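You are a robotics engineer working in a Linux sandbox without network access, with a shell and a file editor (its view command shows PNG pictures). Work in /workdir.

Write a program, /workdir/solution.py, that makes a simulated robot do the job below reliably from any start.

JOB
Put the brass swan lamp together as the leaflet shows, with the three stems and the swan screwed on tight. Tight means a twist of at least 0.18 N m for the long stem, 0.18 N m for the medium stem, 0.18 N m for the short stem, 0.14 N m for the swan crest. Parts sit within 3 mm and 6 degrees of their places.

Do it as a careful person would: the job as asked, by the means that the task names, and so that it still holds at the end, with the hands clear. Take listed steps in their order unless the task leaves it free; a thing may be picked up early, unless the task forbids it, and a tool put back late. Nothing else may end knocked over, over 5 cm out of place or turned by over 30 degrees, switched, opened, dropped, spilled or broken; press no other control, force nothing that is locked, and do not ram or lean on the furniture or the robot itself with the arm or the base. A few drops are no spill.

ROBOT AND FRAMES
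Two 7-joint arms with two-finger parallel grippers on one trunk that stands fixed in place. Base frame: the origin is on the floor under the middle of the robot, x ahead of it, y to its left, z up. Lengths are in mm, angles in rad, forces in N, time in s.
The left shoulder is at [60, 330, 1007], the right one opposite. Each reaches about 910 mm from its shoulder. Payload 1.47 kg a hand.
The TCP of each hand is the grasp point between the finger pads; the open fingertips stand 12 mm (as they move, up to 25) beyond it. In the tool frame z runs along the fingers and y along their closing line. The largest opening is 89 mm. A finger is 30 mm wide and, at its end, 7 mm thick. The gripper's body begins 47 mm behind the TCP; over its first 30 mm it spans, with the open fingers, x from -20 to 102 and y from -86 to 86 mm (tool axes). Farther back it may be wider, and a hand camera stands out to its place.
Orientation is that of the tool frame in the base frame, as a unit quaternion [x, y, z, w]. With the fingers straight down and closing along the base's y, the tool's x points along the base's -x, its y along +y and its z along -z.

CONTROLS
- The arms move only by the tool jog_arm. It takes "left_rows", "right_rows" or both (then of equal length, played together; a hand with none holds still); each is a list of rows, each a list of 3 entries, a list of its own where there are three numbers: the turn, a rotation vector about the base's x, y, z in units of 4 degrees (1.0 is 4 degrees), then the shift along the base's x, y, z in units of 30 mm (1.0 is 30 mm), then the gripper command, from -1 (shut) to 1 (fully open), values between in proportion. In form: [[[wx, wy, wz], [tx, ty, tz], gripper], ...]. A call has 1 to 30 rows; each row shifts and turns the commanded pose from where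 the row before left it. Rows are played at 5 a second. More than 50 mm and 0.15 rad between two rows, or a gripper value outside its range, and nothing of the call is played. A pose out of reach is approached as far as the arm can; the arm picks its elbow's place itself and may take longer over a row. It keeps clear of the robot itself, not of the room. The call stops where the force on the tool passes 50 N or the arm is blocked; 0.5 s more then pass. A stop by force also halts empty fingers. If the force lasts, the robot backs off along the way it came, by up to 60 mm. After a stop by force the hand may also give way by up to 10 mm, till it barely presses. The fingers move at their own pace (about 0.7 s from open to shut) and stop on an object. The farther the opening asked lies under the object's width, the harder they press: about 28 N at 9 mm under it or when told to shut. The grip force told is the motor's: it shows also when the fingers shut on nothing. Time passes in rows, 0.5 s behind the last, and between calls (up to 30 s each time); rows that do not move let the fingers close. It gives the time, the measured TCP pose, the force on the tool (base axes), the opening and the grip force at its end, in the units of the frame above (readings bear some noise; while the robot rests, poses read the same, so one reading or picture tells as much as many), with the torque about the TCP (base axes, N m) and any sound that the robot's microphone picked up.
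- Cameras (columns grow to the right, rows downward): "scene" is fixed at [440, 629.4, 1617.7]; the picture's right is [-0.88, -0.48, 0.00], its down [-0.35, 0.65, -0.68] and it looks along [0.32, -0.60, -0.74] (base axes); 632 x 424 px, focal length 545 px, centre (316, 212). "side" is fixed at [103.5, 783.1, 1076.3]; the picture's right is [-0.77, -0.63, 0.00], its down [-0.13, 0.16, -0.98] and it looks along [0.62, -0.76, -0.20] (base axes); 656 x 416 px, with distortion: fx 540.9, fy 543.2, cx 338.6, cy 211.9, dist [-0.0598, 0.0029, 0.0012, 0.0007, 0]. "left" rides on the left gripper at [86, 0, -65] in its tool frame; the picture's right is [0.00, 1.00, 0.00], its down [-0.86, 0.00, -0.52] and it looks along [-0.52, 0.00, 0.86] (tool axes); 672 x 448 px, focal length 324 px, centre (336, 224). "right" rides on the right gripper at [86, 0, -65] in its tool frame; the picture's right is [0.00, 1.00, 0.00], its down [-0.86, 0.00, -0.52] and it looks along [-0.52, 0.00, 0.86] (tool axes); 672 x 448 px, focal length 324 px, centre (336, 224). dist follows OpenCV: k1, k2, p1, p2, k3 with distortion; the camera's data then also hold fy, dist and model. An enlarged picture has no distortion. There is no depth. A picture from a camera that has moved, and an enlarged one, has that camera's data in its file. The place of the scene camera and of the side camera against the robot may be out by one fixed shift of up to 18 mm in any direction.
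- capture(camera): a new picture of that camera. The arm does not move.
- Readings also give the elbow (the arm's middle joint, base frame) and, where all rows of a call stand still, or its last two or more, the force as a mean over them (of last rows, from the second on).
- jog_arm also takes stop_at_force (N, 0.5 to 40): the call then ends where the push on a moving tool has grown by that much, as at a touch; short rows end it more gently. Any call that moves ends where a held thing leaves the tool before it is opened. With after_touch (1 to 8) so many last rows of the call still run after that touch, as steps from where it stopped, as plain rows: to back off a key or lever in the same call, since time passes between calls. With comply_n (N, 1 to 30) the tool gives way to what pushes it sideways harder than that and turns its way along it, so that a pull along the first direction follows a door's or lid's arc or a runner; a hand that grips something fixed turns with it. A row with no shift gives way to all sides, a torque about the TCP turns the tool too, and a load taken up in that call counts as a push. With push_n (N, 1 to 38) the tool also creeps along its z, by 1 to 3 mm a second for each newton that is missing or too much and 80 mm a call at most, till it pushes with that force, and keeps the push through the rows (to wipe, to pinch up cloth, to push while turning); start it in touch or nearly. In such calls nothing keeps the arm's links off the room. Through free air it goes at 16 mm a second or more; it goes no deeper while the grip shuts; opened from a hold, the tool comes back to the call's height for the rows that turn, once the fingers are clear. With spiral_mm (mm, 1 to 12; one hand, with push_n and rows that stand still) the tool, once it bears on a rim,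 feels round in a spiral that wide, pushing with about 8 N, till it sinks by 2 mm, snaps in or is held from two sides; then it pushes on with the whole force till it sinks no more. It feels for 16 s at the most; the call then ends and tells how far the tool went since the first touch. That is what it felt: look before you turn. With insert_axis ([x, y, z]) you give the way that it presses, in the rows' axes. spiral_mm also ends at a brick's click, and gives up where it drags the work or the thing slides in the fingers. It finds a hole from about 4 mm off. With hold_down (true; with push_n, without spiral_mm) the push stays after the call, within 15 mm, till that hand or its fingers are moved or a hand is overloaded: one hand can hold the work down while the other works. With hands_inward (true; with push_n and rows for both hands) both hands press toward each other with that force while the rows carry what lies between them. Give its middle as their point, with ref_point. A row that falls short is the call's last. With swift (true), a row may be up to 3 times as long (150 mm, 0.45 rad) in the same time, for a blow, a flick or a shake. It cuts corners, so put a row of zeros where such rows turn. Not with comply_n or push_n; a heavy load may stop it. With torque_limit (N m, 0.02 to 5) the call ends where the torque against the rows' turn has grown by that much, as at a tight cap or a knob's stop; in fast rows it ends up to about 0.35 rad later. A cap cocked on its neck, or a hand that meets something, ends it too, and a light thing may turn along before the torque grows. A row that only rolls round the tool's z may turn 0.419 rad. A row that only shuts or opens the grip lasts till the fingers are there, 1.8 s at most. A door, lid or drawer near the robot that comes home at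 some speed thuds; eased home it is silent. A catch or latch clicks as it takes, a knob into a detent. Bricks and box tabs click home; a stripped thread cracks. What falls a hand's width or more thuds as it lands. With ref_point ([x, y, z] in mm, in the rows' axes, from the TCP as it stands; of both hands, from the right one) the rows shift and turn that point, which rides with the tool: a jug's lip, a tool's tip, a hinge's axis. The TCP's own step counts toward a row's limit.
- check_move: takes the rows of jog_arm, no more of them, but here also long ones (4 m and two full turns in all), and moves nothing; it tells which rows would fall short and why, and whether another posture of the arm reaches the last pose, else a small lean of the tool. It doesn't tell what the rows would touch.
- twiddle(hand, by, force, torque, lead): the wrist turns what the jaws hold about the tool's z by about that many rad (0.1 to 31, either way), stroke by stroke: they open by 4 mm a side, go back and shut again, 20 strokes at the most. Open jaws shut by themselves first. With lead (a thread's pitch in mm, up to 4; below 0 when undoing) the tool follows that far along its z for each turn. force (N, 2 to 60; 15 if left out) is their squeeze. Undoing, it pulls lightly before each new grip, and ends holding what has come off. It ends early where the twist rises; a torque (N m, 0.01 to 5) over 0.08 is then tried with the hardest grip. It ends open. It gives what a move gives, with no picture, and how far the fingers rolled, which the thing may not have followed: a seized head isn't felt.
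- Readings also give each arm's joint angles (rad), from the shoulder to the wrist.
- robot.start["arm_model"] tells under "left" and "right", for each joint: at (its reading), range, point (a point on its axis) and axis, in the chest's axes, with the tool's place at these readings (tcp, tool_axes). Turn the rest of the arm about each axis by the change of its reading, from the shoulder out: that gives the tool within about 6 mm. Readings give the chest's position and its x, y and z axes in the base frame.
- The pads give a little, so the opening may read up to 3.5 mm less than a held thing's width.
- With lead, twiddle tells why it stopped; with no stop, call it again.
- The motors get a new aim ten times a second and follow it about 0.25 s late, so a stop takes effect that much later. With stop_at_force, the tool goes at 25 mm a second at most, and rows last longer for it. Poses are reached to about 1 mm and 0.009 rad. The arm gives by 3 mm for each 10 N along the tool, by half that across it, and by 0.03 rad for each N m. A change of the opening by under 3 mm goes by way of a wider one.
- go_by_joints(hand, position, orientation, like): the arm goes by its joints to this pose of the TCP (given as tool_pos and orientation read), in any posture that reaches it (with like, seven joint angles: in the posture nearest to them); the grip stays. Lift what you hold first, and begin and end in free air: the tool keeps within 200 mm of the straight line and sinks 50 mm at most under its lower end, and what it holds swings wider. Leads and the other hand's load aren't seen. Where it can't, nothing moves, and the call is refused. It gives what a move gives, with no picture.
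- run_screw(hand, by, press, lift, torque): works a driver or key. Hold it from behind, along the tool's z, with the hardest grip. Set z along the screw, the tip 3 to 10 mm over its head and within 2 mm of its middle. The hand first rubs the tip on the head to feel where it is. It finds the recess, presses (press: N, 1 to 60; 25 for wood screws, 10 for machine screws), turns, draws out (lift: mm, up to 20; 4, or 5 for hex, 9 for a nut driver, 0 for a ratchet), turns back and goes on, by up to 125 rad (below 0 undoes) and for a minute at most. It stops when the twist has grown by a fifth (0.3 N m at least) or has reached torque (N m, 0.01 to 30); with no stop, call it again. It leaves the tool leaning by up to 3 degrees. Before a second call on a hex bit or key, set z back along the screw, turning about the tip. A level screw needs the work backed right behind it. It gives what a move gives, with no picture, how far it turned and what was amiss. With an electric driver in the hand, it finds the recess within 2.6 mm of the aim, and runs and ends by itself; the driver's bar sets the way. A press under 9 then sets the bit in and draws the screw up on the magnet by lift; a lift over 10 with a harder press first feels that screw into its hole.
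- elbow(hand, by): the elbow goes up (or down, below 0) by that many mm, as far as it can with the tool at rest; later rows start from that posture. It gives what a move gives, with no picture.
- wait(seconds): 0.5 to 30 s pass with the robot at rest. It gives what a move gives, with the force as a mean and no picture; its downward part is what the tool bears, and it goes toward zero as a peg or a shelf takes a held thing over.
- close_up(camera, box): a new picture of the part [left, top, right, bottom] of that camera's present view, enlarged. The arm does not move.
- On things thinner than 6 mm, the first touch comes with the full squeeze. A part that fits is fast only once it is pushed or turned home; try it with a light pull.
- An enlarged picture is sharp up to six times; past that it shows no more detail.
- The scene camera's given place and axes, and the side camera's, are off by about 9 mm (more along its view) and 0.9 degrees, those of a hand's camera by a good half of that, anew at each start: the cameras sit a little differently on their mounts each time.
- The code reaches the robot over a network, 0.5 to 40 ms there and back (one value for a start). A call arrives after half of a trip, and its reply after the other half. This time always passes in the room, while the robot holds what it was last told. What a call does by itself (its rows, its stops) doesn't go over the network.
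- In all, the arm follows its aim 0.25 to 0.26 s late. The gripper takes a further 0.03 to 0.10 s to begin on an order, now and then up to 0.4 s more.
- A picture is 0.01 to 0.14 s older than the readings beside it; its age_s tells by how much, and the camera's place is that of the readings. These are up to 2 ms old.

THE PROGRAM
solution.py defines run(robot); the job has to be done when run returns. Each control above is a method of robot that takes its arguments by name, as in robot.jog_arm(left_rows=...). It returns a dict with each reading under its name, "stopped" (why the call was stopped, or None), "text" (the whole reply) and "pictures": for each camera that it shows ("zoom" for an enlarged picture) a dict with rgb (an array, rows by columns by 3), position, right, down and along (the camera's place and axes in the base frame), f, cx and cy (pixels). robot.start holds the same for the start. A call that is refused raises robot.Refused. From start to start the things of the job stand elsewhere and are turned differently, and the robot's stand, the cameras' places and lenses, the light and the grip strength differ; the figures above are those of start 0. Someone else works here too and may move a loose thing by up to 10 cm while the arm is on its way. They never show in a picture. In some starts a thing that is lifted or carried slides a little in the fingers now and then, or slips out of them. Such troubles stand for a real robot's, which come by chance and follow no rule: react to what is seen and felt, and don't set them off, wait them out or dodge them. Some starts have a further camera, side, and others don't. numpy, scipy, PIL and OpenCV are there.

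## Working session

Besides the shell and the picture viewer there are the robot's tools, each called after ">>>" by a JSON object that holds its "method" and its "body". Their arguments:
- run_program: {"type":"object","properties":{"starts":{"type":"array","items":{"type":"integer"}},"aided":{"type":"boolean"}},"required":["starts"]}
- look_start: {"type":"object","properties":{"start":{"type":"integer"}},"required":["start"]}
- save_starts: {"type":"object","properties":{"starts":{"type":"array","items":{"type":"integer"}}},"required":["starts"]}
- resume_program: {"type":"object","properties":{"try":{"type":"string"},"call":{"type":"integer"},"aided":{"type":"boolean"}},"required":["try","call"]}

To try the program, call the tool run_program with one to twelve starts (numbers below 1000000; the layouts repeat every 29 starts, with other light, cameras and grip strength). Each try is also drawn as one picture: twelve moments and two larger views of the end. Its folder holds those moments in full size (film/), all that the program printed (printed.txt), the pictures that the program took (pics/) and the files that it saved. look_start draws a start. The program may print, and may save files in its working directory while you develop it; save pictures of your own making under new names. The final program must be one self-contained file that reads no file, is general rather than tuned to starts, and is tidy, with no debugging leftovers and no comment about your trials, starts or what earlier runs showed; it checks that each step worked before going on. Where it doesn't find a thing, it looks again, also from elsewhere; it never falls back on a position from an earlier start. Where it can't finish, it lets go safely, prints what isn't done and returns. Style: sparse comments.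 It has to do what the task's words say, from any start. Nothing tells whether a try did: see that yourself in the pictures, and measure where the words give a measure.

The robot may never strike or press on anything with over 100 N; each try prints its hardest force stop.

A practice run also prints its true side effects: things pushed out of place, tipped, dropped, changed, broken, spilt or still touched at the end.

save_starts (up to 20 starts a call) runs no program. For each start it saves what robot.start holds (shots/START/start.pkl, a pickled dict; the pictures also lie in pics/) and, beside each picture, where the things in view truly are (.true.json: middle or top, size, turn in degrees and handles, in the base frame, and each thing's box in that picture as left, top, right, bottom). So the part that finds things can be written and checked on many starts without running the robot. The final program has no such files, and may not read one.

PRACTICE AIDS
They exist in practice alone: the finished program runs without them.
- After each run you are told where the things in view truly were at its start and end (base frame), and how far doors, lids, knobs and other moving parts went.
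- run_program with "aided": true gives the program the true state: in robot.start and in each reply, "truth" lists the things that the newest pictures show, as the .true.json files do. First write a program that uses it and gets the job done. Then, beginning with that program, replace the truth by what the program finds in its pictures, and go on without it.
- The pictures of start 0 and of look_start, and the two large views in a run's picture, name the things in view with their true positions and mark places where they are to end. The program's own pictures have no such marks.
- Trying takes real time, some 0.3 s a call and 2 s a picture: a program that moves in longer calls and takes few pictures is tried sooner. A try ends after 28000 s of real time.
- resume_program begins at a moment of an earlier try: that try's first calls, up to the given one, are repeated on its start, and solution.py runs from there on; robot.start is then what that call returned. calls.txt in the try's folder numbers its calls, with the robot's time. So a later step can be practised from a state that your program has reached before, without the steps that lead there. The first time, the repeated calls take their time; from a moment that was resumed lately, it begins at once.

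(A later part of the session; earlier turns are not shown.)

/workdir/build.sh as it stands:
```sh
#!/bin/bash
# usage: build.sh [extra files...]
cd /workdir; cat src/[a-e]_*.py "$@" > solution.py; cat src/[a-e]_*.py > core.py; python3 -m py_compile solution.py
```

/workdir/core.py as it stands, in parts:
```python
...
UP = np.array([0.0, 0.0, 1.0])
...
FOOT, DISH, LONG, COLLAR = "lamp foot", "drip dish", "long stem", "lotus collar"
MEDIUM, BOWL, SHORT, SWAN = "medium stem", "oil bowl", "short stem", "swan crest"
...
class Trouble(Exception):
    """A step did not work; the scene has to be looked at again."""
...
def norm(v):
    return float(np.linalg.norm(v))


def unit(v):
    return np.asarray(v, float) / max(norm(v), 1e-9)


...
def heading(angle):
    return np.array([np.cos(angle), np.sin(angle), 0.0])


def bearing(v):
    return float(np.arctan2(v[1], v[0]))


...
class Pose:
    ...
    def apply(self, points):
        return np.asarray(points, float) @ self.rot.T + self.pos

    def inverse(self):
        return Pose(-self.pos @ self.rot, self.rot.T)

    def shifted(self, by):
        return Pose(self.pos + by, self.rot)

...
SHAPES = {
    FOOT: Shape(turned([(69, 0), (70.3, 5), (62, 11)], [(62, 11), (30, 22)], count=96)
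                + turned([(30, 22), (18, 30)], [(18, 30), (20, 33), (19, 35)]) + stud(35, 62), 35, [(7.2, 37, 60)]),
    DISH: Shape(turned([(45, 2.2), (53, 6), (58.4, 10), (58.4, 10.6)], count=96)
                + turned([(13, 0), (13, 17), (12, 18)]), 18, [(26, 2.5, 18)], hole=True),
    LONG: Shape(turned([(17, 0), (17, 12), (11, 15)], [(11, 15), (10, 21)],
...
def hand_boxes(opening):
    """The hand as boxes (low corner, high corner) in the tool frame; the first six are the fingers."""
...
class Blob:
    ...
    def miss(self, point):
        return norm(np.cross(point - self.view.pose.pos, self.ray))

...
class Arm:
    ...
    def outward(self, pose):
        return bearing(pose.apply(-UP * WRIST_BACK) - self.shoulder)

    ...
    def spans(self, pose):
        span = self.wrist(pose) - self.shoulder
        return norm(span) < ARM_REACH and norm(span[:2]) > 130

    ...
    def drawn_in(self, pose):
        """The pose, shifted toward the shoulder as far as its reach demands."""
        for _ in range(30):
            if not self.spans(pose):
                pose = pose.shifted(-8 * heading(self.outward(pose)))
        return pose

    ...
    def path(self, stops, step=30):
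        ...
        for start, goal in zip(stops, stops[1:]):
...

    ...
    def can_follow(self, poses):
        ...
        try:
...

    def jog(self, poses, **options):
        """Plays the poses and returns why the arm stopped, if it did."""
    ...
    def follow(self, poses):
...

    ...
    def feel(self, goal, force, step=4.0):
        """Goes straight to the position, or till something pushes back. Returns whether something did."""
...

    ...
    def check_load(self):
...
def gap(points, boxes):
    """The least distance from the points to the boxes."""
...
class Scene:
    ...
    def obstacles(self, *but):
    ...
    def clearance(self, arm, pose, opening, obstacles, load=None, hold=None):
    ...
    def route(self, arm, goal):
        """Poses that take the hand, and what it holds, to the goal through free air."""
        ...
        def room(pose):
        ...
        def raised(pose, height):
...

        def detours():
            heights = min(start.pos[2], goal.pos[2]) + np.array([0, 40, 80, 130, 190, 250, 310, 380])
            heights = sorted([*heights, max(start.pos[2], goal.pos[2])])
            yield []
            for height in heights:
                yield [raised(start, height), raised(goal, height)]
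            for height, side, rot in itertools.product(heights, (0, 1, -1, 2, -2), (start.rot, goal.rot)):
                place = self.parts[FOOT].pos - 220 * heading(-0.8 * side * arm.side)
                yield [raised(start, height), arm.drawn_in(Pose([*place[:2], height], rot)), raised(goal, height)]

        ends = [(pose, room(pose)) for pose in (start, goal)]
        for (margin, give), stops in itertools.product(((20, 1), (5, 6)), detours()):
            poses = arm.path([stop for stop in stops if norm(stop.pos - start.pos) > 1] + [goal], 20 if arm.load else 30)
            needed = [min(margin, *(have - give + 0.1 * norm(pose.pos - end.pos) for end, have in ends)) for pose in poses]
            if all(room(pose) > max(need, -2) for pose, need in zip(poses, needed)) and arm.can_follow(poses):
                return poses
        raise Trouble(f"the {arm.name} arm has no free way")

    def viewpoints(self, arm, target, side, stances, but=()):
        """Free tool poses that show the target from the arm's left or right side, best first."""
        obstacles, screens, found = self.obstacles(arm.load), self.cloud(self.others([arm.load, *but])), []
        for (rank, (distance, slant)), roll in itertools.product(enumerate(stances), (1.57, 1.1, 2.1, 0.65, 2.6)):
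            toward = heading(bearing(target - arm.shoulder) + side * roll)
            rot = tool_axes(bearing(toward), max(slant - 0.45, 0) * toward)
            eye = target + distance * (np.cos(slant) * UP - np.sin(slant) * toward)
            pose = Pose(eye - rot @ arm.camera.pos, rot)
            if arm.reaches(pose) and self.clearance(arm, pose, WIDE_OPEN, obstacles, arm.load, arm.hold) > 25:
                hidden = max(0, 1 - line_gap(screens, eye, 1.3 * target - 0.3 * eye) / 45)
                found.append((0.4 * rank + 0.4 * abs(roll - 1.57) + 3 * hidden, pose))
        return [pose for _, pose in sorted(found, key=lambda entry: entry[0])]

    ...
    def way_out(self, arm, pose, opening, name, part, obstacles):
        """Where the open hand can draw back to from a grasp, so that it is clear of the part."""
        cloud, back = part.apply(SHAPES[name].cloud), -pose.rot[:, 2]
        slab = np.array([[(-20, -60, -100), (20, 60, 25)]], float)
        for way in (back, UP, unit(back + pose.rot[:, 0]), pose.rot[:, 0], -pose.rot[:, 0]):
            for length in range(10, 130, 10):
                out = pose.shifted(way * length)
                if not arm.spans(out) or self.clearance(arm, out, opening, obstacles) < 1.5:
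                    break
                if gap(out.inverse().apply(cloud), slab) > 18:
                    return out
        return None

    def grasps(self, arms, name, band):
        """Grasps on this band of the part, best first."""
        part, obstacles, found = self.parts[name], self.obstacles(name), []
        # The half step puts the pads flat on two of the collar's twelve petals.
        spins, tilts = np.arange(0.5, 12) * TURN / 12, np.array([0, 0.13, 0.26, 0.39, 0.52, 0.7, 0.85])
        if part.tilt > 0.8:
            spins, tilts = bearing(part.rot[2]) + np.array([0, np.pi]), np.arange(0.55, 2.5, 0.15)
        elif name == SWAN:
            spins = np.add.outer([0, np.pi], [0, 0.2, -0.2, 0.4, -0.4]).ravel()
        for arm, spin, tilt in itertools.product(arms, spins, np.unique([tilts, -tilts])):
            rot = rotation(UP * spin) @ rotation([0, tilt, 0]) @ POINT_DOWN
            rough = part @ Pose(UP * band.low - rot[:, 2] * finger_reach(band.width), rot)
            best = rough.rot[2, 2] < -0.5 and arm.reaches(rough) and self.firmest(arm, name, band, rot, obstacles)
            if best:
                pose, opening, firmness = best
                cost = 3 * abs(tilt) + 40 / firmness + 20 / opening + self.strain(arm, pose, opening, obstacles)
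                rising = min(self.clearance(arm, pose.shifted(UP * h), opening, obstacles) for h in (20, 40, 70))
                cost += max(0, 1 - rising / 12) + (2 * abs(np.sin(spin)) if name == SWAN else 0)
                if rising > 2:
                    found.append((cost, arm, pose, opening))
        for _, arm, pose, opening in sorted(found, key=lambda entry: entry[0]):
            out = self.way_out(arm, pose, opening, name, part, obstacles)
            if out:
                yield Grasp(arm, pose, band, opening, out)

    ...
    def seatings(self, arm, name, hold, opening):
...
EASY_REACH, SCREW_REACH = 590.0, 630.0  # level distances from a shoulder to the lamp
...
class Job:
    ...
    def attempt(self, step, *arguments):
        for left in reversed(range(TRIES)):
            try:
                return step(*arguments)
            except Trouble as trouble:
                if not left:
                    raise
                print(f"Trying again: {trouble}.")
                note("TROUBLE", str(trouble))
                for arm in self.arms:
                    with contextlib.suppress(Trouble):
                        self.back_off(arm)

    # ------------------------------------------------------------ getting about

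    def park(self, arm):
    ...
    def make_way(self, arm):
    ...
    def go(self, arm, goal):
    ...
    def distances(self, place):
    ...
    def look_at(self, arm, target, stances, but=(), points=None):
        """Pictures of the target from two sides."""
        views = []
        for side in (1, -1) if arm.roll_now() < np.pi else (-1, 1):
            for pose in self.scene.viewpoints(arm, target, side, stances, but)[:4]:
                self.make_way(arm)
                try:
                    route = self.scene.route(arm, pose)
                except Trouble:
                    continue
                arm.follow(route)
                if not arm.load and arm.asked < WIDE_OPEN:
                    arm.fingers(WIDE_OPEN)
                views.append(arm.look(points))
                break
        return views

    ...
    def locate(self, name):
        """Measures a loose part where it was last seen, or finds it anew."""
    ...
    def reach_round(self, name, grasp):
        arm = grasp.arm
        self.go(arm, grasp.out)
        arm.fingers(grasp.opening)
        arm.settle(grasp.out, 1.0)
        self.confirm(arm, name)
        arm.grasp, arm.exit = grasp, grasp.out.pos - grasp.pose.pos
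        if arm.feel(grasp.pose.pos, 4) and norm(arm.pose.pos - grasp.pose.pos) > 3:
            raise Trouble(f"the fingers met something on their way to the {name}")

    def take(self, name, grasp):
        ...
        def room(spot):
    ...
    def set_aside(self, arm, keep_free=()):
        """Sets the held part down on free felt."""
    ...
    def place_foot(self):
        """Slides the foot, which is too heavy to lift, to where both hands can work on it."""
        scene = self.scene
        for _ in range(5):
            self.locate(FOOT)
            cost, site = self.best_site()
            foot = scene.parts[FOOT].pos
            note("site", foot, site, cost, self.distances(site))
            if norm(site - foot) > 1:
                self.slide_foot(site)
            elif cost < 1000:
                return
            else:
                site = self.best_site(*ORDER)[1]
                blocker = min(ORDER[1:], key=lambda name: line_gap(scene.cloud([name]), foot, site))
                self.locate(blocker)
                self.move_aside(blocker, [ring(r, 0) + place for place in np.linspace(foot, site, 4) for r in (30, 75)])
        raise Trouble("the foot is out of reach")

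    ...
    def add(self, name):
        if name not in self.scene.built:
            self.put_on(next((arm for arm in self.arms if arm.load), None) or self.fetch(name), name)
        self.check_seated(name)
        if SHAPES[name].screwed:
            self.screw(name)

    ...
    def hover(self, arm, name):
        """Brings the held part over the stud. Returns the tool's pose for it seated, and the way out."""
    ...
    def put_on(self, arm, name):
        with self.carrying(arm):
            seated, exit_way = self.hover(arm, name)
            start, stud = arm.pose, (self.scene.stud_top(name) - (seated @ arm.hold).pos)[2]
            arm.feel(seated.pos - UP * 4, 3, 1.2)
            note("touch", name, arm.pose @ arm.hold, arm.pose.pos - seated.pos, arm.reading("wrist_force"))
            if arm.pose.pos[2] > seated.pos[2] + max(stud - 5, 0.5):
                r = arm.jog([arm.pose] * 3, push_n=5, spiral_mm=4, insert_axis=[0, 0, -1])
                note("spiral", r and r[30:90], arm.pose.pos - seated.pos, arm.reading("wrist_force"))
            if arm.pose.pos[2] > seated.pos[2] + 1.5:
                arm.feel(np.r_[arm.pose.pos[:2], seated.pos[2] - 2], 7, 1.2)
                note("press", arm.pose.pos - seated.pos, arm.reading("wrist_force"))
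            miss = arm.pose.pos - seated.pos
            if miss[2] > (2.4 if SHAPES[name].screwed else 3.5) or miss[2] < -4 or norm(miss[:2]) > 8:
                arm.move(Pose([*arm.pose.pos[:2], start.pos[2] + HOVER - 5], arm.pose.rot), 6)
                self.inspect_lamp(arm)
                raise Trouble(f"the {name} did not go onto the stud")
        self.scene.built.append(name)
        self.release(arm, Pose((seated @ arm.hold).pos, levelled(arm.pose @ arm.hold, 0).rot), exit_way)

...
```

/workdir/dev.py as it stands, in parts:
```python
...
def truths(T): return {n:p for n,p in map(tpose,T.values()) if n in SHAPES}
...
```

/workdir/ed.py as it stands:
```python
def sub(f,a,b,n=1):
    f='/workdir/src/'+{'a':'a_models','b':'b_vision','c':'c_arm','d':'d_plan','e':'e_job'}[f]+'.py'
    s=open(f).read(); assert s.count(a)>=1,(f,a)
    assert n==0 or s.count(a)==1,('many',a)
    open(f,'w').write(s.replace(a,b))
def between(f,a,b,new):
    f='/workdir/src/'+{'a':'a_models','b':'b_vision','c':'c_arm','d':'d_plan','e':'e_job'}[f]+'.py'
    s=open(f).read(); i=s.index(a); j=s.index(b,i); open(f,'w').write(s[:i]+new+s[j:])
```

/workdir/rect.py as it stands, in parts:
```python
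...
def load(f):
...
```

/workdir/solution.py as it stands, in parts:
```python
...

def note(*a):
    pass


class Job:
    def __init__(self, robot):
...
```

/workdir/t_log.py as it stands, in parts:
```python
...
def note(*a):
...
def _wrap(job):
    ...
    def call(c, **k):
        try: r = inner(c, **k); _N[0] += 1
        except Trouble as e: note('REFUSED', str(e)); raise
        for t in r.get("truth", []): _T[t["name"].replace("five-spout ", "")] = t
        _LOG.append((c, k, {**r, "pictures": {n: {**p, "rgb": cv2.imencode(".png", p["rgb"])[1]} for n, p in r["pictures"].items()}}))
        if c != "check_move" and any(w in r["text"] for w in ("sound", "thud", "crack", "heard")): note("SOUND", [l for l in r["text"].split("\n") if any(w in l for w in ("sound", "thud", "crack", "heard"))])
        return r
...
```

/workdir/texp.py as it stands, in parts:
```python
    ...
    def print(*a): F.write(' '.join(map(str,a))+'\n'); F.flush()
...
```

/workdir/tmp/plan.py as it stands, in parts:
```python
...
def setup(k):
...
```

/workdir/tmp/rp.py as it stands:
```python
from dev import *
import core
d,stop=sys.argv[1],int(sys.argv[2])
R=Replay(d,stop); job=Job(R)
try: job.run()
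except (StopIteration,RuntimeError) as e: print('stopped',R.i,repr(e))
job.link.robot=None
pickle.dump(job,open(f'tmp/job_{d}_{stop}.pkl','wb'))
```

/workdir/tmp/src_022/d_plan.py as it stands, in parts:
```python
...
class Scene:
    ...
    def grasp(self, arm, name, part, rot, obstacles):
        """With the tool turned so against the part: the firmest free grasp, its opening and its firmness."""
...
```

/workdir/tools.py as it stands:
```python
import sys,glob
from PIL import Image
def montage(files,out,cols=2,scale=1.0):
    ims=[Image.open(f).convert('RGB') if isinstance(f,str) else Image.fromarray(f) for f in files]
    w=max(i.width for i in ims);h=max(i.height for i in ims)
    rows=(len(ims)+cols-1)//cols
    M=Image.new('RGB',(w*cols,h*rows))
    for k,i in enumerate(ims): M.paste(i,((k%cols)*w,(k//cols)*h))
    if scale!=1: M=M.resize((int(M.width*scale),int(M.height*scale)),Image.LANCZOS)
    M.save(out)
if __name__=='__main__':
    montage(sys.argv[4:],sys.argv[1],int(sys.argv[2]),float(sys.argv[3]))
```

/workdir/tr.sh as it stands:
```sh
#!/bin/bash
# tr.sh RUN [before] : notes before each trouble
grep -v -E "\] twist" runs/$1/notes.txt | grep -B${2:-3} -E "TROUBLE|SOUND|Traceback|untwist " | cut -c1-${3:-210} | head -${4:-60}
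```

View /workdir/runs/025_start18/leaf2.png

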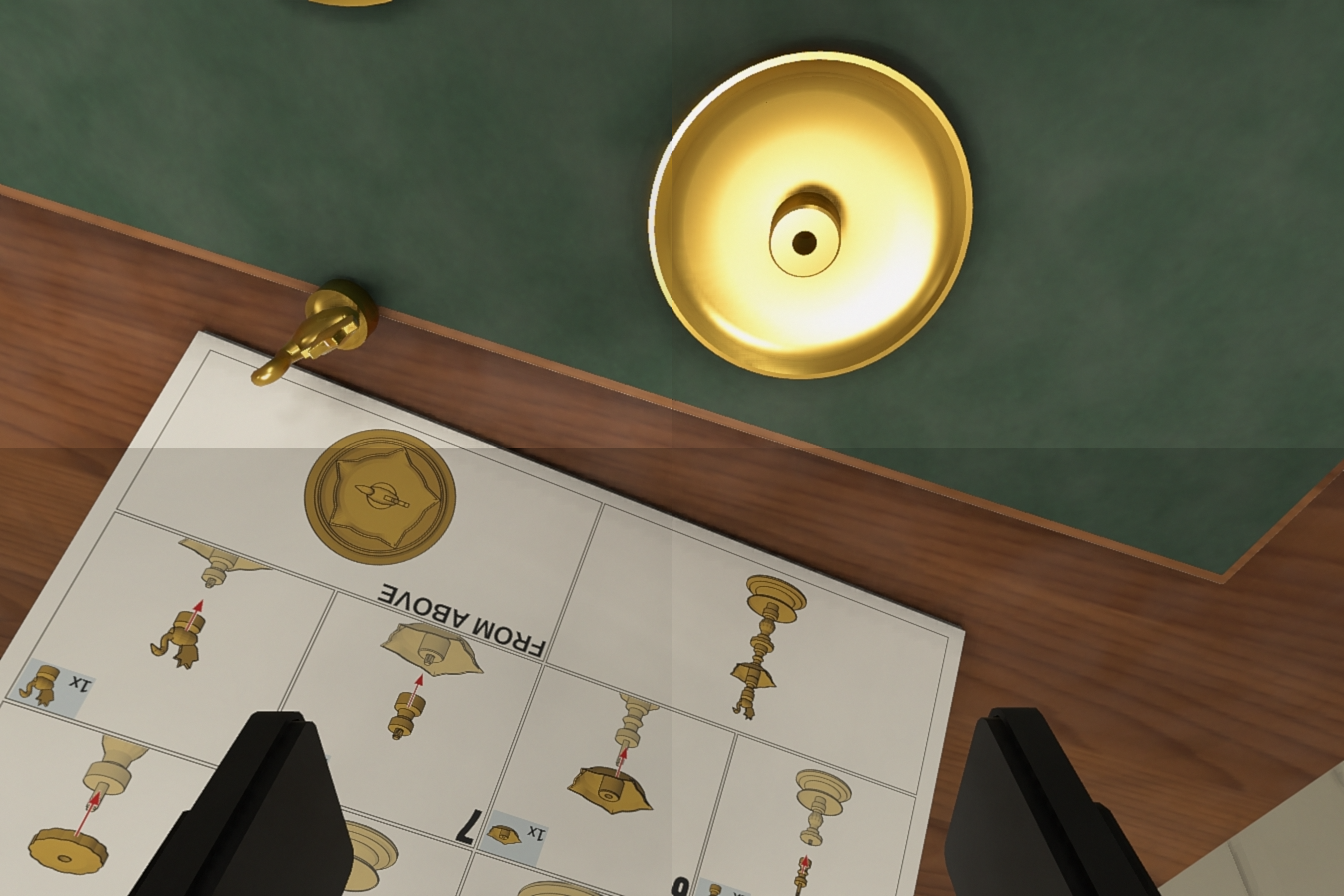

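```bash
cd /workdir && cat > tmp/e.py <<'E'
from ed import *
sub('c','''        except Trouble as e:
            note("check refused", str(e))
''','''        except Trouble:
''')
sub('e','r = arm.jog([arm.pose] * 3','arm.jog([arm.pose] * 3')
sub('e','note("spiral", r and r[30:90],','note("spiral", (self.link.state["stopped"] or "")[30:90] or None,')
sub('e','''        if name not in self.scene.built:
            self.put_on(''','''        if self.scene.built == [FOOT] and min(self.distances(self.scene.parts[FOOT].pos)) > SCREW_REACH + 5:
            self.place_foot()
        if name not in self.scene.built:
            self.put_on(''')
sub('e','''        for _ in range(5):
            self.locate(FOOT)
''','''        for arm in self.arms:
            if arm.load:
                self.set_aside(arm)
        for _ in range(5):
            self.locate(FOOT)
''')
E
./py tmp/e.py; cat > t_drop.py <<'E'

# ---- development: lets parts go in mid-carry to exercise the recovery
_wrap0 = _wrap
def _wrap(job):
    _wrap0(job)
    rng = np.random.default_rng(int(abs(job.link.state["left_tool_pos"][0]) * 10) + 1)
    st = dict(armed=None, seen=set()); hover = job.hover; go = job.go
    def hover2(arm, name):
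        if name not in st["seen"] and rng.random() < (0.55 if SHAPES[name].screwed else 0.25): st["armed"] = name
        st["seen"].add(name)
        try: return hover(arm, name)
        finally: st["armed"] = None
    def go2(arm, goal):
        if not st["armed"]: return go(arm, goal)
        st["armed"] = None; job.make_way(arm); poses = job.scene.route(arm, goal)
        k = max(1, int(len(poses) * rng.uniform(0.1, 0.9))); arm.follow(poses[:k])
        note("INJECT", arm.load, k, len(poses), (arm.pose @ arm.hold).pos - job.scene.parts[FOOT].pos)
        Z = [0, 0, 0]; g = 2 * min(arm.opening + 20, 89) / 89 - 1
        job.link.call("jog_arm", **{arm.name + "_rows": [[Z, Z, g]] * 3 + [[Z, Z, -1]] * 3}); arm.check_load()
        go(arm, goal)
    job.hover, job.go = hover2, go2
E
./build.sh t_log.py t_drop.py; grep -h "slipped" runs/024*/notes.txt | wc -l
```

```text
5
```

>>> {"method": "run_program", "body": {"starts": [58,61,64,66,70,73,77,80,84,86], "aided": true}}

```text
start 58: the program ran to its end; ended at 2522 s after 1559 calls; force stops 0; side effects: none; picture: runs/026_start58/film.png
truly, at the start (base frame, mm): lamp foot middle [559.0, -68.0, 789.0], turned 38.0 degrees; drip dish middle [750.0, 151.0, 767.0], turned -90.0 degrees; lotus collar middle [615.0, 241.0, 764.0], turned -90.0 degrees; five-spout oil bowl middle [744.0, -219.0, 769.0], turned -90.0 degrees; long stem middle [628.0, 104.0, 806.0], turned 76.0 degrees; medium stem middle [707.0, 44.0, 801.0], turned 103.0 degrees; short stem middle [783.0, -303.0, 779.0], turned -90.0 degrees; swan crest middle [550.0, -293.0, 785.0], turned 155.0 degrees; green felt board middle [685.0, -29.0, 753.0], turned -90.0 degrees
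truly, at the end (base frame, mm): lamp foot middle [559.0, -68.0, 789.0], turned 38.0 degrees; drip dish middle [559.0, -67.0, 804.0], turned -79.0 degrees; lotus collar middle [585.0, 272.0, 764.0], turned -98.0 degrees; five-spout oil bowl middle [744.0, -219.0, 769.0], turned -90.0 degrees; long stem middle [587.0, -82.0, 813.0], turned -57.0 degrees; medium stem middle [707.0, 44.0, 801.0], turned 103.0 degrees; short stem middle [783.0, -303.0, 779.0], turned -90.0 degrees; swan crest middle [550.0, -293.0, 785.0], turned 155.0 degrees
Trying again: the fingers met something on their way to the drip dish.
Trying again: the long stem slipped out of the fingers.
Trying again: the long stem is nowhere in sight.
Trying again: the long stem is nowhere in sight.
Trying again: the long stem is nowhere in sight.
Trying again: the long stem is nowhere in sight.
Trying again: the long stem is nowhere in sight.
Stopped: the long stem is nowhere in sight. Not done: long stem, lotus collar, medium stem, oil bowl, short stem, swan crest.

start 61: the program ran to its end; ended at 1306 s after 827 calls; force stops 0; side effects: lamp high was dropped, not set down; lamp bowl was dropped, not set down; lamp spire was dropped, not set down; picture: runs/026_start61/film.png
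truly, at the start (base frame, mm): lamp foot middle [664.0, -59.0, 789.0], turned -117.0 degrees; drip dish middle [644.0, 110.0, 767.0], turned -90.0 degrees; lotus collar middle [509.0, 199.0, 764.0], turned -90.0 degrees; five-spout oil bowl middle [642.0, -260.0, 769.0], turned -90.0 degrees; long stem middle [583.0, 205.0, 806.0], turned -156.0 degrees; medium stem middle [557.0, -365.0, 801.0], turned 116.0 degrees; short stem middle [500.0, -92.0, 779.0], turned -132.0 degrees; swan crest middle [621.0, -460.0, 785.0], turned 88.0 degrees; green felt board middle [581.0, -71.0, 753.0], turned -90.0 degrees
truly, at the end (base frame, mm): lamp foot middle [552.0, -14.0, 789.0], turned -114.0 degrees; drip dish middle [552.0, -13.0, 802.0], turned -99.0 degrees; lotus collar middle [552.0, -13.0, 892.0], turned -111.0 degrees; five-spout oil bowl middle [548.0, -12.0, 964.0], turned -107.0 degrees; long stem middle [552.0, -14.0, 859.0], turned 171.0 degrees; medium stem middle [552.0, -14.0, 941.0], turned -127.0 degrees; short stem middle [552.0, -14.0, 996.0], turned -142.0 degrees; swan crest middle [554.0, -13.0, 1036.0], turned -142.0 degrees
Trying again: the medium stem slipped out of the fingers.
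Trying again: the oil bowl slipped out of the fingers.
Trying again: the short stem slipped out of the fingers.
Trying again: the short stem sat badly in the fingers.
The lamp is assembled and tight.

start 64: the program ran to its end; ended at 2347 s after 1550 calls; force stops 0; side effects: lamp low on the floor; picture: runs/026_start64/film.png
truly, at the start (base frame, mm): lamp foot middle [648.0, -224.0, 789.0], turned 100.0 degrees; drip dish middle [659.0, -6.0, 767.0], turned -91.0 degrees; lotus collar middle [525.0, 87.0, 764.0], turned -91.0 degrees; five-spout oil bowl middle [646.0, -375.0, 769.0], turned -91.0 degrees; long stem middle [510.0, 18.0, 806.0], turned -101.0 degrees; medium stem middle [444.0, -42.0, 801.0], turned 149.0 degrees; short stem middle [492.0, -136.0, 779.0], turned 26.0 degrees; swan crest middle [492.0, -250.0, 785.0], turned -130.0 degrees; green felt board middle [590.0, -184.0, 753.0], turned -91.0 degrees
truly, at the end (base frame, mm): lamp foot middle [585.0, -127.0, 789.0], turned 98.0 degrees; drip dish middle [585.0, -127.0, 802.0], turned -131.0 degrees; lotus collar middle [526.0, 87.0, 764.0], turned -91.0 degrees; five-spout oil bowl middle [646.0, -375.0, 769.0], turned -91.0 degrees; long stem middle [-87.0, 482.0, 17.0], turned 74.0 degrees; medium stem middle [444.0, -42.0, 801.0], turned 149.0 degrees; short stem middle [492.0, -136.0, 779.0], turned 26.0 degrees; swan crest middle [492.0, -250.0, 785.0], turned -130.0 degrees
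Trying again: the long stem slipped out of the fingers.
Trying again: the long stem is nowhere in sight.
Trying again: the long stem is nowhere in sight.
Trying again: the long stem is nowhere in sight.
Trying again: the long stem is nowhere in sight.
Trying again: the long stem is nowhere in sight.
Stopped: the long stem is nowhere in sight. Not done: long stem, lotus collar, medium stem, oil bowl, short stem, swan crest.

start 66: the program ran to its end; ended at 1255 s after 847 calls; force stops 0; side effects: lamp high was dropped, not set down; lamp spire was dropped, not set down; picture: runs/026_start66/film.png
truly, at the start (base frame, mm): lamp foot middle [546.0, 106.0, 789.0], turned -64.0 degrees; drip dish middle [747.0, 251.0, 767.0], turned -92.0 degrees; lotus collar middle [616.0, 347.0, 764.0], turned -92.0 degrees; five-spout oil bowl middle [726.0, -118.0, 769.0], turned -92.0 degrees; long stem middle [824.0, 68.0, 806.0], turned -45.0 degrees; medium stem middle [559.0, -83.0, 801.0], turned 25.0 degrees; short stem middle [609.0, -30.0, 779.0], turned -73.0 degrees; swan crest middle [740.0, -250.0, 785.0], turned 36.0 degrees; green felt board middle [674.0, 74.0, 753.0], turned -92.0 degrees
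truly, at the end (base frame, mm): lamp foot middle [545.0, 107.0, 789.0], turned -65.0 degrees; drip dish middle [545.0, 107.0, 802.0], turned -124.0 degrees; lotus collar middle [544.0, 107.0, 892.0], turned -144.0 degrees; five-spout oil bowl middle [539.0, 108.0, 964.0], turned -93.0 degrees; long stem middle [545.0, 107.0, 859.0], turned -76.0 degrees; medium stem middle [545.0, 107.0, 941.0], turned 39.0 degrees; short stem middle [545.0, 107.0, 996.0], turned -27.0 degrees; swan crest middle [544.0, 106.0, 1036.0], turned 38.0 degrees
Trying again: the drip dish slipped out of the fingers.
Trying again: the drip dish slipped out of the fingers.
Trying again: the lotus collar slipped out of the fingers.
Trying again: the medium stem slipped out of the fingers.
Trying again: the oil bowl slipped out of the fingers.
Trying again: the short stem slipped out of the fingers.
The lamp is assembled and tight.

start 70: the program ran to its end; ended at 1211 s after 771 calls; force stops 0; side effects: none; picture: runs/026_start70/film.png
truly, at the start (base frame, mm): lamp foot middle [637.0, 0.0, 789.0], turned -94.0 degrees; drip dish middle [639.0, 143.0, 767.0], turned -92.0 degrees; lotus collar middle [508.0, 237.0, 764.0], turned -92.0 degrees; five-spout oil bowl middle [622.0, -227.0, 769.0], turned -92.0 degrees; long stem middle [451.0, -87.0, 806.0], turned -95.0 degrees; medium stem middle [721.0, -110.0, 801.0], turned -14.0 degrees; short stem middle [515.0, -18.0, 779.0], turned -120.0 degrees; swan crest middle [445.0, -329.0, 785.0], turned 97.0 degrees; green felt board middle [568.0, -35.0, 753.0], turned -92.0 degrees
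truly, at the end (base frame, mm): lamp foot middle [593.0, -66.0, 789.0], turned -88.0 degrees; drip dish middle [593.0, -66.0, 802.0], turned -114.0 degrees; lotus collar middle [593.0, -67.0, 892.0], turned -130.0 degrees; five-spout oil bowl middle [587.0, -65.0, 964.0], turned -110.0 degrees; long stem middle [593.0, -66.0, 859.0], turned 161.0 degrees; medium stem middle [593.0, -66.0, 941.0], turned -53.0 degrees; short stem middle [593.0, -66.0, 996.0], turned -150.0 degrees; swan crest middle [594.0, -65.0, 1036.0], turned -155.0 degrees
Trying again: the long stem slipped out of the fingers.
Trying again: the short stem slipped out of the fingers.
The lamp is assembled and tight.

start 73: the program ran to its end; ended at 2174 s after 1399 calls; force stops 0; side effects: lamp low on the floor; picture: runs/026_start73/film.png
truly, at the start (base frame, mm): lamp foot middle [596.0, -12.0, 789.0], turned 115.0 degrees; drip dish middle [758.0, 117.0, 767.0], turned -89.0 degrees; lotus collar middle [622.0, 205.0, 764.0], turned -89.0 degrees; five-spout oil bowl middle [756.0, -253.0, 769.0], turned -89.0 degrees; long stem middle [712.0, 235.0, 806.0], turned -72.0 degrees; medium stem middle [575.0, -276.0, 801.0], turned -46.0 degrees; short stem middle [725.0, -437.0, 779.0], turned 62.0 degrees; swan crest middle [703.0, -154.0, 785.0], turned -44.0 degrees; green felt board middle [694.0, -64.0, 753.0], turned -89.0 degrees
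truly, at the end (base frame, mm): lamp foot middle [585.0, -9.0, 789.0], turned 114.0 degrees; drip dish middle [585.0, -8.0, 802.0], turned -95.0 degrees; lotus collar middle [622.0, 205.0, 764.0], turned -89.0 degrees; five-spout oil bowl middle [756.0, -253.0, 769.0], turned -89.0 degrees; long stem middle [622.0, -154.0, 17.0], turned -145.0 degrees; medium stem middle [575.0, -276.0, 801.0], turned -46.0 degrees; short stem middle [725.0, -437.0, 779.0], turned 62.0 degrees; swan crest middle [703.0, -154.0, 785.0], turned -44.0 degrees
Trying again: the drip dish did not go onto the stud.
Trying again: the long stem slipped out of the fingers.
Trying again: the long stem is nowhere in sight.
Trying again: the long stem is nowhere in sight.
Trying again: the long stem is nowhere in sight.
Trying again: the long stem is nowhere in sight.
Trying again: the long stem is nowhere in sight.
Stopped: the long stem is nowhere in sight. Not done: long stem, lotus collar, medium stem, oil bowl, short stem, swan crest.

start 77: the program ran to its end; ended at 2100 s after 1358 calls; force stops 0; side effects: lamp collar on the floor; lamp collar was dropped, not set down; picture: runs/026_start77/film.png
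truly, at the start (base frame, mm): lamp foot middle [652.0, 85.0, 789.0], turned 174.0 degrees; drip dish middle [749.0, 232.0, 767.0], turned -93.0 degrees; lotus collar middle [619.0, 329.0, 764.0], turned -93.0 degrees; five-spout oil bowl middle [724.0, -137.0, 769.0], turned -93.0 degrees; long stem middle [577.0, 267.0, 806.0], turned -98.0 degrees; medium stem middle [561.0, -107.0, 801.0], turned -171.0 degrees; short stem middle [736.0, -313.0, 779.0], turned -82.0 degrees; swan crest middle [513.0, -38.0, 785.0], turned 49.0 degrees
truly, at the end (base frame, mm): lamp foot middle [581.0, 77.0, 789.0], turned 173.0 degrees; drip dish middle [582.0, 77.0, 802.0], turned -51.0 degrees; lotus collar middle [278.0, 213.0, 24.0], turned 162.0 degrees; five-spout oil bowl middle [724.0, -137.0, 769.0], turned -93.0 degrees; long stem middle [581.0, 77.0, 859.0], turned -137.0 degrees; medium stem middle [561.0, -107.0, 801.0], turned -171.0 degrees; short stem middle [735.0, -313.0, 779.0], turned -82.0 degrees; swan crest middle [513.0, -38.0, 785.0], turned 49.0 degrees
Trying again: the drip dish slipped out of the fingers.
Trying again: the long stem slipped out of the fingers.
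Trying again: the lotus collar is no longer where it was.
Trying again: the lotus collar slipped out of the fingers.
Trying again: the lotus collar is nowhere in sight.
Trying again: the lotus collar is nowhere in sight.
Trying again: the lotus collar is nowhere in sight.
Trying again: the lotus collar is nowhere in sight.
Stopped: the lotus collar is nowhere in sight. Not done: lotus collar, medium stem, oil bowl, short stem, swan crest.

start 80: the program ran to its end; ended at 370 s after 242 calls; force stops 0; side effects: none; picture: runs/026_start80/film.png
truly, at the start (base frame, mm): lamp foot middle [684.0, -71.0, 789.0], turned -145.0 degrees; drip dish middle [730.0, 98.0, 767.0], turned -91.0 degrees; lotus collar middle [595.0, 189.0, 764.0], turned -91.0 degrees; five-spout oil bowl middle [721.0, -272.0, 769.0], turned -91.0 degrees; long stem middle [824.0, 124.0, 806.0], turned 132.0 degrees; medium stem middle [523.0, 4.0, 801.0], turned 74.0 degrees; short stem middle [594.0, -201.0, 779.0], turned -129.0 degrees; swan crest middle [559.0, -430.0, 785.0], turned -42.0 degrees
truly, at the end (base frame, mm): lamp foot middle [569.0, -97.0, 789.0], turned -136.0 degrees; drip dish middle [569.0, -97.0, 802.0], turned -76.0 degrees; lotus collar middle [595.0, 189.0, 764.0], turned -91.0 degrees; five-spout oil bowl middle [721.0, -272.0, 769.0], turned -91.0 degrees; long stem middle [885.0, 140.0, 757.0], turned 87.0 degrees; medium stem middle [523.0, 4.0, 801.0], turned 74.0 degrees; short stem middle [594.0, -201.0, 779.0], turned -129.0 degrees; swan crest middle [559.0, -430.0, 785.0], turned -42.0 degrees
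Trying again: the long stem slipped out of the fingers.
Trying again: no hand can take the long stem.
Trying again: no hand can take the long stem.
Trying again: no hand can take the long stem.
Trying again: no hand can take the long stem.
Trying again: no hand can take the long stem.
Stopped: no hand can take the long stem. Not done: long stem, lotus collar, medium stem, oil bowl, short stem, swan crest.

start 84: the program ran to its end; ended at 2137 s after 1449 calls; force stops 0; side effects: lamp low on the floor; picture: runs/026_start84/film.png
truly, at the start (base frame, mm): lamp foot middle [586.0, 3.0, 789.0], turned 73.0 degrees; drip dish middle [730.0, 219.0, 767.0], turned -89.0 degrees; lotus collar middle [594.0, 308.0, 764.0], turned -89.0 degrees; five-spout oil bowl middle [728.0, -151.0, 769.0], turned -89.0 degrees; long stem middle [533.0, 326.0, 806.0], turned 50.0 degrees; medium stem middle [511.0, 151.0, 801.0], turned 115.0 degrees; short stem middle [647.0, -208.0, 779.0], turned 130.0 degrees; swan crest middle [670.0, -324.0, 785.0], turned -64.0 degrees
truly, at the end (base frame, mm): lamp foot middle [569.0, 27.0, 789.0], turned 71.0 degrees; drip dish middle [570.0, 27.0, 802.0], turned -97.0 degrees; lotus collar middle [594.0, 308.0, 764.0], turned -89.0 degrees; five-spout oil bowl middle [728.0, -151.0, 769.0], turned -89.0 degrees; long stem middle [737.0, -292.0, 17.0], turned 38.0 degrees; medium stem middle [511.0, 151.0, 801.0], turned 115.0 degrees; short stem middle [647.0, -208.0, 779.0], turned 130.0 degrees; swan crest middle [670.0, -324.0, 785.0], turned -64.0 degrees
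Trying again: the drip dish slipped out of the fingers.
Trying again: the long stem slipped out of the fingers.
Trying again: the long stem is nowhere in sight.
Trying again: the long stem is nowhere in sight.
Trying again: the long stem is nowhere in sight.
Trying again: the long stem is nowhere in sight.
Trying again: the long stem is nowhere in sight.
Stopped: the long stem is nowhere in sight. Not done: long stem, lotus collar, medium stem, oil bowl, short stem, swan crest.

start 86: the program ran to its end; ended at 238 s after 180 calls; force stops 0; side effects: none; picture: runs/026_start86/film.png
truly, at the start (base frame, mm): lamp foot middle [645.0, 49.0, 789.0], turned -117.0 degrees; drip dish middle [679.0, 248.0, 767.0], turned -89.0 degrees; lotus collar middle [543.0, 336.0, 764.0], turned -89.0 degrees; five-spout oil bowl middle [679.0, -122.0, 769.0], turned -89.0 degrees; long stem middle [569.0, 280.0, 806.0], turned 9.0 degrees; medium stem middle [582.0, 198.0, 801.0], turned 114.0 degrees; short stem middle [511.0, -8.0, 779.0], turned 169.0 degrees; swan crest middle [468.0, -154.0, 785.0], turned 160.0 degrees; green felt board middle [617.0, 67.0, 753.0], turned -89.0 degrees
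truly, at the end (base frame, mm): lamp foot middle [521.0, 97.0, 789.0], turned -117.0 degrees; drip dish middle [704.0, 61.0, 767.0], turned -51.0 degrees; lotus collar middle [543.0, 336.0, 764.0], turned -89.0 degrees; five-spout oil bowl middle [679.0, -122.0, 769.0], turned -89.0 degrees; long stem middle [569.0, 280.0, 806.0], turned 9.0 degrees; medium stem middle [576.0, 201.0, 801.0], turned 104.0 degrees; short stem middle [511.0, -8.0, 779.0], turned 169.0 degrees; swan crest middle [468.0, -154.0, 785.0], turned 160.0 degrees
Trying again: the drip dish slipped out of the fingers.
Trying again: the left arm has no free way.
Trying again: the left arm has no free way.
Trying again: the left arm has no free way.
Trying again: the left arm has no free way.
Trying again: the left arm has no free way.
Stopped: the left arm has no free way. Not done: drip dish, long stem, lotus collar, medium stem, oil bowl, short stem, swan crest.
```

```bash
cd /workdir && (./tr.sh 026_start86 3 200 12; ./tr.sh 026_start58 3 200 4; ./tr.sh 026_start73 6 200 7) | sed -E 's/ +/ /g'; grep -h INJECT runs/026*/notes.txt | cut -d' ' -f3- | sed -E 's/ +/ /g; s/\.[0-9]+//g' | tr '\n' ';'
```

```text
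[116] gripped 25.10 (0.20, 0.20, -0.30) [-0.64 0.94 -0.53]
[119] inhand drip dish <[678.47 247.56 782.87] tilt 0.4 yaw -0> 0.99 [-0.21 0.37 0.73] [-0.14 0.32 0.41] 25.10 ERR [-0.58 -0.41 -0.13] tilt 0 yaw -89.0
[122] INJECT drip dish 13 22 [ 71.99 68.26 154.44]
[123] TROUBLE the drip dish slipped out of the fingers
--
[151] confirm drip dish <[631.71 168.04 760.09] tilt 2.9 yaw 7> 0.99 [-0.17 0.27 -0. ] ERR [-0.89 -0.2 0.08] tilt 3 yaw -46.0
[152] gripped 25.90 (0.10, 0.60, 0.60) [-0.39 0.45 1.33]
[155] inhand drip dish <[631. 167.31 783.72] tilt 2.6 yaw 5> 0.99 [ 0.33 1.06 -0.03] [-0.32 0.39 0.35] 25.90 ERR [-0.63 -0.86 0.71] tilt 3 yaw -46.0
[156] TROUBLE the left arm has no free way
[158] inhand drip dish <[631.01 167.38 783.84] tilt 2.6 yaw 5> 0.99 [ 0.02 0.87 -0.03] [-0.04 0.01 -0.16] 25.90 ERR [-0.61 -0.78 0.84] tilt 3 yaw -46.0
[159] TROUBLE the left arm has no free way
[161] inhand drip dish <[631.01 167.27 783.84] tilt 2.6 yaw 5> 0.98 [0. 0.87 0. ] [ 0.02 -0.01 0.38] 25.90 ERR [-0.61 -0.89 0.83] tilt 3 yaw -46.0
[82] located drip dish <[749.15 151.11 758.65] tilt 0.0 yaw 0> ERR [-0.85 0.12 0.65] tilt 0 yaw -90.0
[83] grasp drip dish left (2.36, [-0. -0.]) 2.61 [ 0. 0. 29.11] 50 place (2.36, [-0. -0.]) 3.03
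[90] confirm drip dish <[750.15 150.53 758.65] tilt 0.0 yaw 0> 1.00 [ 1. -0.59 -0. ] ERR [ 0.15 -0.47 0.65] tilt 0 yaw -90.0
[91] TROUBLE the fingers met something on their way to the drip dish
[96] inhand drip dish <[755.92 115.13 783.21] tilt 0.2 yaw -5> 1.00 [-0.47 1.83 0.44] [-0.05 -0.09 -0.17] 23.90 ERR [-0.05 0.14 0.21] tilt 0 yaw -89.0
[101] inhand drip dish <[595.42 -12.89 834.01] tilt 0.3 yaw -16> 0.98 [0.37 0.19 0.16] [0.11 0.15 0.98] 23.90 ERR [-0.63 0.09 0.01] tilt 0 yaw -98.0
[103] lampcheck [-0.24 -0.29 -0. ] 1.00
[110] touch drip dish <[596.69 -11.63 818.19] tilt 0.4 yaw -15> [ 0.56 0.27 24.79] (-0.20, -0.20, -1.60) ERR [-0.25 0.37 0.19] tilt 0 yaw -97.0
[111] spiral None [-8.84 1.57 -1.01] (-0.90, 2.10, 5.90)
[120] lamp lamp foot <[585.24 -9.56 758.41] tilt 0.0 yaw 0> 0.53 left 2 [-11.1 2.33 -0. ] ERR [ 0.24 -0.56 0.41] tilt 0 yaw 114.0
[120] TROUBLE the drip dish did not go onto the stud
long stem 13 17 [ 13 34 102];medium stem 26 31 [ 1 -37 213 ];oil bowl 9 29 [ 95 -246 196];short stem 8 16 [-53 -78 175];long stem 6 16 [-68 128 104];drip dish 9 20 [139 100 104];medium stem 15 23 [ 5 -94 213];oil bowl 4 30 [ 174 -230 101];short stem 11 22 [ 37 -121 234];long stem 8 15 [-89 -14 103];short stem 10 16 [-79 48 213];long stem 14 21 [ 44 86 104];drip dish 3 19 [166 154 71];long stem 5 17 [ -5 190 104];lotus collar 19 26 [ 26 73 214];long stem 5 24 [251 220 100 ];long stem 6 23 [-35 281 104 ];drip dish 13 22 [ 71 68 154];
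```

```bash
cd /workdir && (./py tmp/rp.py 026_start86 156 2>&1 | tail -1); ./py lg.py 026_start58 91 91 | cut -c1-330; cat > tmp/t.py <<'E'
from dev import *
import core
job=pickle.load(open('tmp/job_026_start86_156.pkl','rb'))
E
cat > tmp/t2.py <<'E'
from dev import *
L=pickle.load(open('runs/026_start58/log.pkl','rb'))[1]; last=None
for i,(c,k,r) in enumerate(L):
    for t in r.get('truth',[]):
        if t['name']==COLLAR and (last is None or norm(np.subtract(t['centre'],last))>3): print(i+1,t['centre'],seen if last else ''); last=t['centre']
        if t['name']==COLLAR: seen=i+1
E
./py tmp/t2.py
```

```text
AssertionError: (123, 'wait', 'jog_arm')
91 jog_arm l n=26 d=[ 70.85 -70.58  -0.34] w=[0. 0. 0.] g=0.12 {'stop_at_force': 4} -> [704.5, 193.9, 788.0] yaw 2.36 [-0.    0.01] F[0.0, 0.6, -0.5] o49.8 stopped in row 12 (left hand): the force on the tool changed by as much as was asked; the commanded pose now lies on the row's line, as far along as t
1 [615.0, 241.0, 764.0] 
93 [585.0, 272.0, 764.0] 92
```

```bash
cd /workdir && cat > tmp/e.py <<'E'
from ed import *
between('d','        cloud, back = part.apply','    def grasps(self','''        cloud, back, across = part.apply(SHAPES[name].cloud), -pose.rot[:, 2], pose.rot[:, 0]
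        jaws = np.array([[(-20, -60, -100), (20, 60, 25)]], float)
        for way in (back, UP, UP - 0.4 * heading(arm.outward(pose)), back + across, across, -across):
            for length in range(10, 130, 10):
                out = pose.shifted(unit(way) * length)
                local = out.inverse().apply(cloud)
                if not (arm.spans(out) and gap(local, hand_boxes(opening)) > 0
                        and self.clearance(arm, out, opening, obstacles) > 1.5):
                    break
                if gap(local, jaws) > 18:
                    return out
        return None

''')
sub('e','''        if arm.feel(grasp.pose.pos, 4) and norm(arm.pose.pos - grasp.pose.pos) > 3:
''','''        if arm.feel(grasp.pose.pos, 4) and norm(arm.pose.pos - grasp.pose.pos) > 3:
            arm.exit = grasp.out.pos - arm.pose.pos
''')
between('d','        def detours():','    def viewpoints','''        def detours():
            low, high = sorted((start.pos[2], goal.pos[2]))
            heights = sorted([high, high + 10] + [low + rise for rise in (0, 40, 80, 130, 190, 250, 310, 380)])
            yield []
            for height in heights:
                yield [raised(start, height), raised(goal, height)]
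            for height, side, rot in itertools.product(heights, (0, 1, -1, 2, -2), (start.rot, goal.rot)):
                place = self.parts[FOOT].pos - 220 * heading(-0.8 * side * arm.side)
                yield [raised(start, height), arm.drawn_in(Pose([*place[:2], height], rot)), raised(goal, height)]

        def free(pose, margin, give):
            """Near an end of the way, no more room is asked for than there is at that end."""
            needed = min(margin, *(have - give + 0.1 * norm(pose.pos - end.pos) for end, have in ends))
            return room(pose) > max(needed, min(ends[0][1], 1) - 3)

        ends = [(pose, room(pose)) for pose in (start, goal)]
        for (margin, give), stops in itertools.product(((20, 1), (5, 8)), detours()):
            stops = [stop for stop in stops if norm(stop.pos - start.pos) > 1]
            poses = arm.path([*stops, goal], 20 if arm.load else 30)
            if all(free(pose, margin, give) for pose in poses) and arm.can_follow(poses):
                return poses
        raise Trouble(f"the {arm.name} arm has no free way")

''')
sub('d','''            spins, tilts = bearing(part.rot[2]) + np.array([0, np.pi]), np.arange(0.55, 2.5, 0.15)
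        elif name == SWAN:
            spins = np.add.outer([0, np.pi], [0, 0.2, -0.2, 0.4, -0.4]).ravel()
''','''            square, tilts = bearing(part.rot[2]), np.arange(0.55, 2.5, 0.15)
        if square is not None:
            spins = square + np.add.outer([0, np.pi], [0, 0.2, -0.2, 0.4, -0.4]).ravel()
''')
sub('d','''        if part.tilt > 0.8:
            square''','''        square = 0 if name == SWAN else None  # the spin that meets the part squarely, unless it is round
        if part.tilt > 0.8:
            square''')
sub('d','(2 * abs(np.sin(spin)) if name == SWAN else 0)','(0 if square is None else 3 * abs(np.sin(spin - square)))')
sub('e','norm(miss[:2]) > 8:','norm(miss[:2]) > 13:')
E
./py tmp/e.py; ./build.sh t_log.py; cat > tmp/t.py <<'E'
from tmp.plan import *
st,L=pickle.load(open('runs/026_start86/log.pkl','rb'))
job=setup(86%29); sc=job.scene; T={}
for c,k,r in L[:155]:
    for t in r.get('truth',[]): T[t['name']]=t
    if 'left_tool_pos' in r: job.link.state=r
now=truths(T); print({n:p.pos[:2] for n,p in now.items()}, sc.parts[MEDIUM].pos)
sc.parts[FOOT]=now[FOOT]; arm=job.arms[0]; arm.load=DISH; arm.asked=0; arm.hold=arm.pose.inverse()@now[DISH]
print(sc.clearance(arm,arm.pose,26,sc.obstacles(DISH),DISH,arm.hold))
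pose,above,out=next(sc.seatings(arm,DISH,arm.hold,50))
print([p.pos.round() for p in sc.route(arm,above)][::3])
E
./py tmp/t.py
```

```text
{'lamp foot': array([521.,  97.]), 'drip dish': array([632., 168.]), 'lotus collar': array([543., 336.]), 'oil bowl': array([ 679., -122.]), 'long stem': array([569., 280.]), 'medium stem': array([576., 201.]), 'short stem': array([511.,  -8.]), 'swan crest': array([ 468., -154.])} [582. 198. 758.]
-7.0
[array([632., 168., 827.]), array([617., 158., 856.]), array([569., 127., 862.]), array([521.,  97., 868.])]
```

```bash
cd /workdir && (./py tmp/plan2.py 0 > tmp/p0.txt 2>&1 & ./py tmp/plan2.py 1 > tmp/p1.txt 2>&1; wait); cat tmp/p0.txt tmp/p1.txt
```

```text
7 swan crest lying [754. 414.] from lamp [204. 474.] reach [ 699. 1017.] dir -144
3 swan crest up [559. -41.] from lamp [ 65. -73.] reach [622. 577.] dir -152
{'d': 72, 'NONE': 2, 's1': 1}
{'d': 83, 's1': 1}
```

```bash
cd /workdir && (./py tmp/plan.py 0 > tmp/p0.txt 2>&1 & ./py tmp/plan.py 1 > tmp/p1.txt 2>&1; wait); cat tmp/p0.txt tmp/p1.txt | sort -n | grep -E "NONE|:s|Error|0\.[5-9]"; cat tmp/p0.txt tmp/p1.txt | wc -l
```

```text
8 site [546. 106.] cost 22  drip:d long:d/0.5 lotus:d medium:d oil:d/0.1 short:d swan:d/0.1 18s
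14 site [491. 113.] cost 0  drip:d long:d lotus:d medium:d oil:d short:d swan:s1 64s
18 site [565. -25.] cost 0  drip:d long:d lotus:d medium:d/0.3 oil:d short:d swan:d/0.7 11s
24 site [586.  73.] cost 19  drip:d long:d lotus:d medium:d oil:d/0.1 short:d swan:s1/0.4 38s
29
```

```bash
cd /workdir && cat > final.py <<'E'
import glob,re,ast
s=''.join(open(f).read() for f in sorted(glob.glob('/workdir/src/[a-e]_*.py')))
s=s.replace('def note(*a):\n    pass\n\n\n','')
s=''.join(l for l in s.splitlines(True) if not l.lstrip().startswith('note('))
s=re.sub(r'\n+(# -{64} )',r'\n\n\n\1',s)
open('/workdir/solution.py','w').write(s)
t=ast.parse(s)
words=re.findall(r'\w+',s)
names={n.name for n in ast.walk(t) if isinstance(n,(ast.FunctionDef,ast.ClassDef))}|{n.id for n in ast.walk(t) if isinstance(n,ast.Name) and isinstance(n.ctx,ast.Store)}|{n.attr for n in ast.walk(t) if isinstance(n,ast.Attribute) and isinstance(n.ctx,ast.Store)}
print('unused',[n for n in names if words.count(n)<2])
for f in ast.walk(t):
    if isinstance(f,ast.FunctionDef):
        st={n.id for n in ast.walk(f) if isinstance(n,ast.Name) and isinstance(n.ctx,ast.Store)}|{a.arg for a in f.args.args}
        ld={n.id for n in ast.walk(f) if isinstance(n,ast.Name) and isinstance(n.ctx,ast.Load)}
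        if st-ld-{'_','self'}: print('unused local',f.name,st-ld-{'_','self'})
for i,l in enumerate(s.split('\n')):
    if len(l)>120: print(i+1,len(l),l)
print(len(s.split('\n')),'lines')
E
python3 final.py
```

```text
unused ['__matmul__']
370 122         weighted = slopes.T * (strength / (1 + ((way - slopes @ change) / spread) ** 2) / (0.5 + grains + reach / 4) ** 2)
796 122         grid = np.dstack([*np.meshgrid(np.arange(150, 1100, 2.0), np.arange(-800, 800, 2.0)), np.full((800, 475), level)])
800 126             seen = [sample(np.dstack([getattr(view, colour) * view.open, view.open]), view.project(points)) for view in views]
1166 122             found = detect(self.only(views[-6:], name), [name] + [n for n in ORDER if n not in scene.parts and n != name])
1242 122             views = self.only([arm.look(ball(known.apply(shape.middle) - UP * 15, max(shape.radius, 30) + 20))], arm.load)
1490 126         pose, support = fit(self.only(views, name), shape, scene.parts[name], (6, 4, 2.5, 1.5, 1), (1, 1, 6, 0.02, 0.02, 0.3))
1504 125             roll = STROKE_END + 0.2 + (bearing(part.rot[:, 0]) - bearing(part.pos - arm.shoulder) - STROKE_END - 0.2) % np.pi
1549 lines
```

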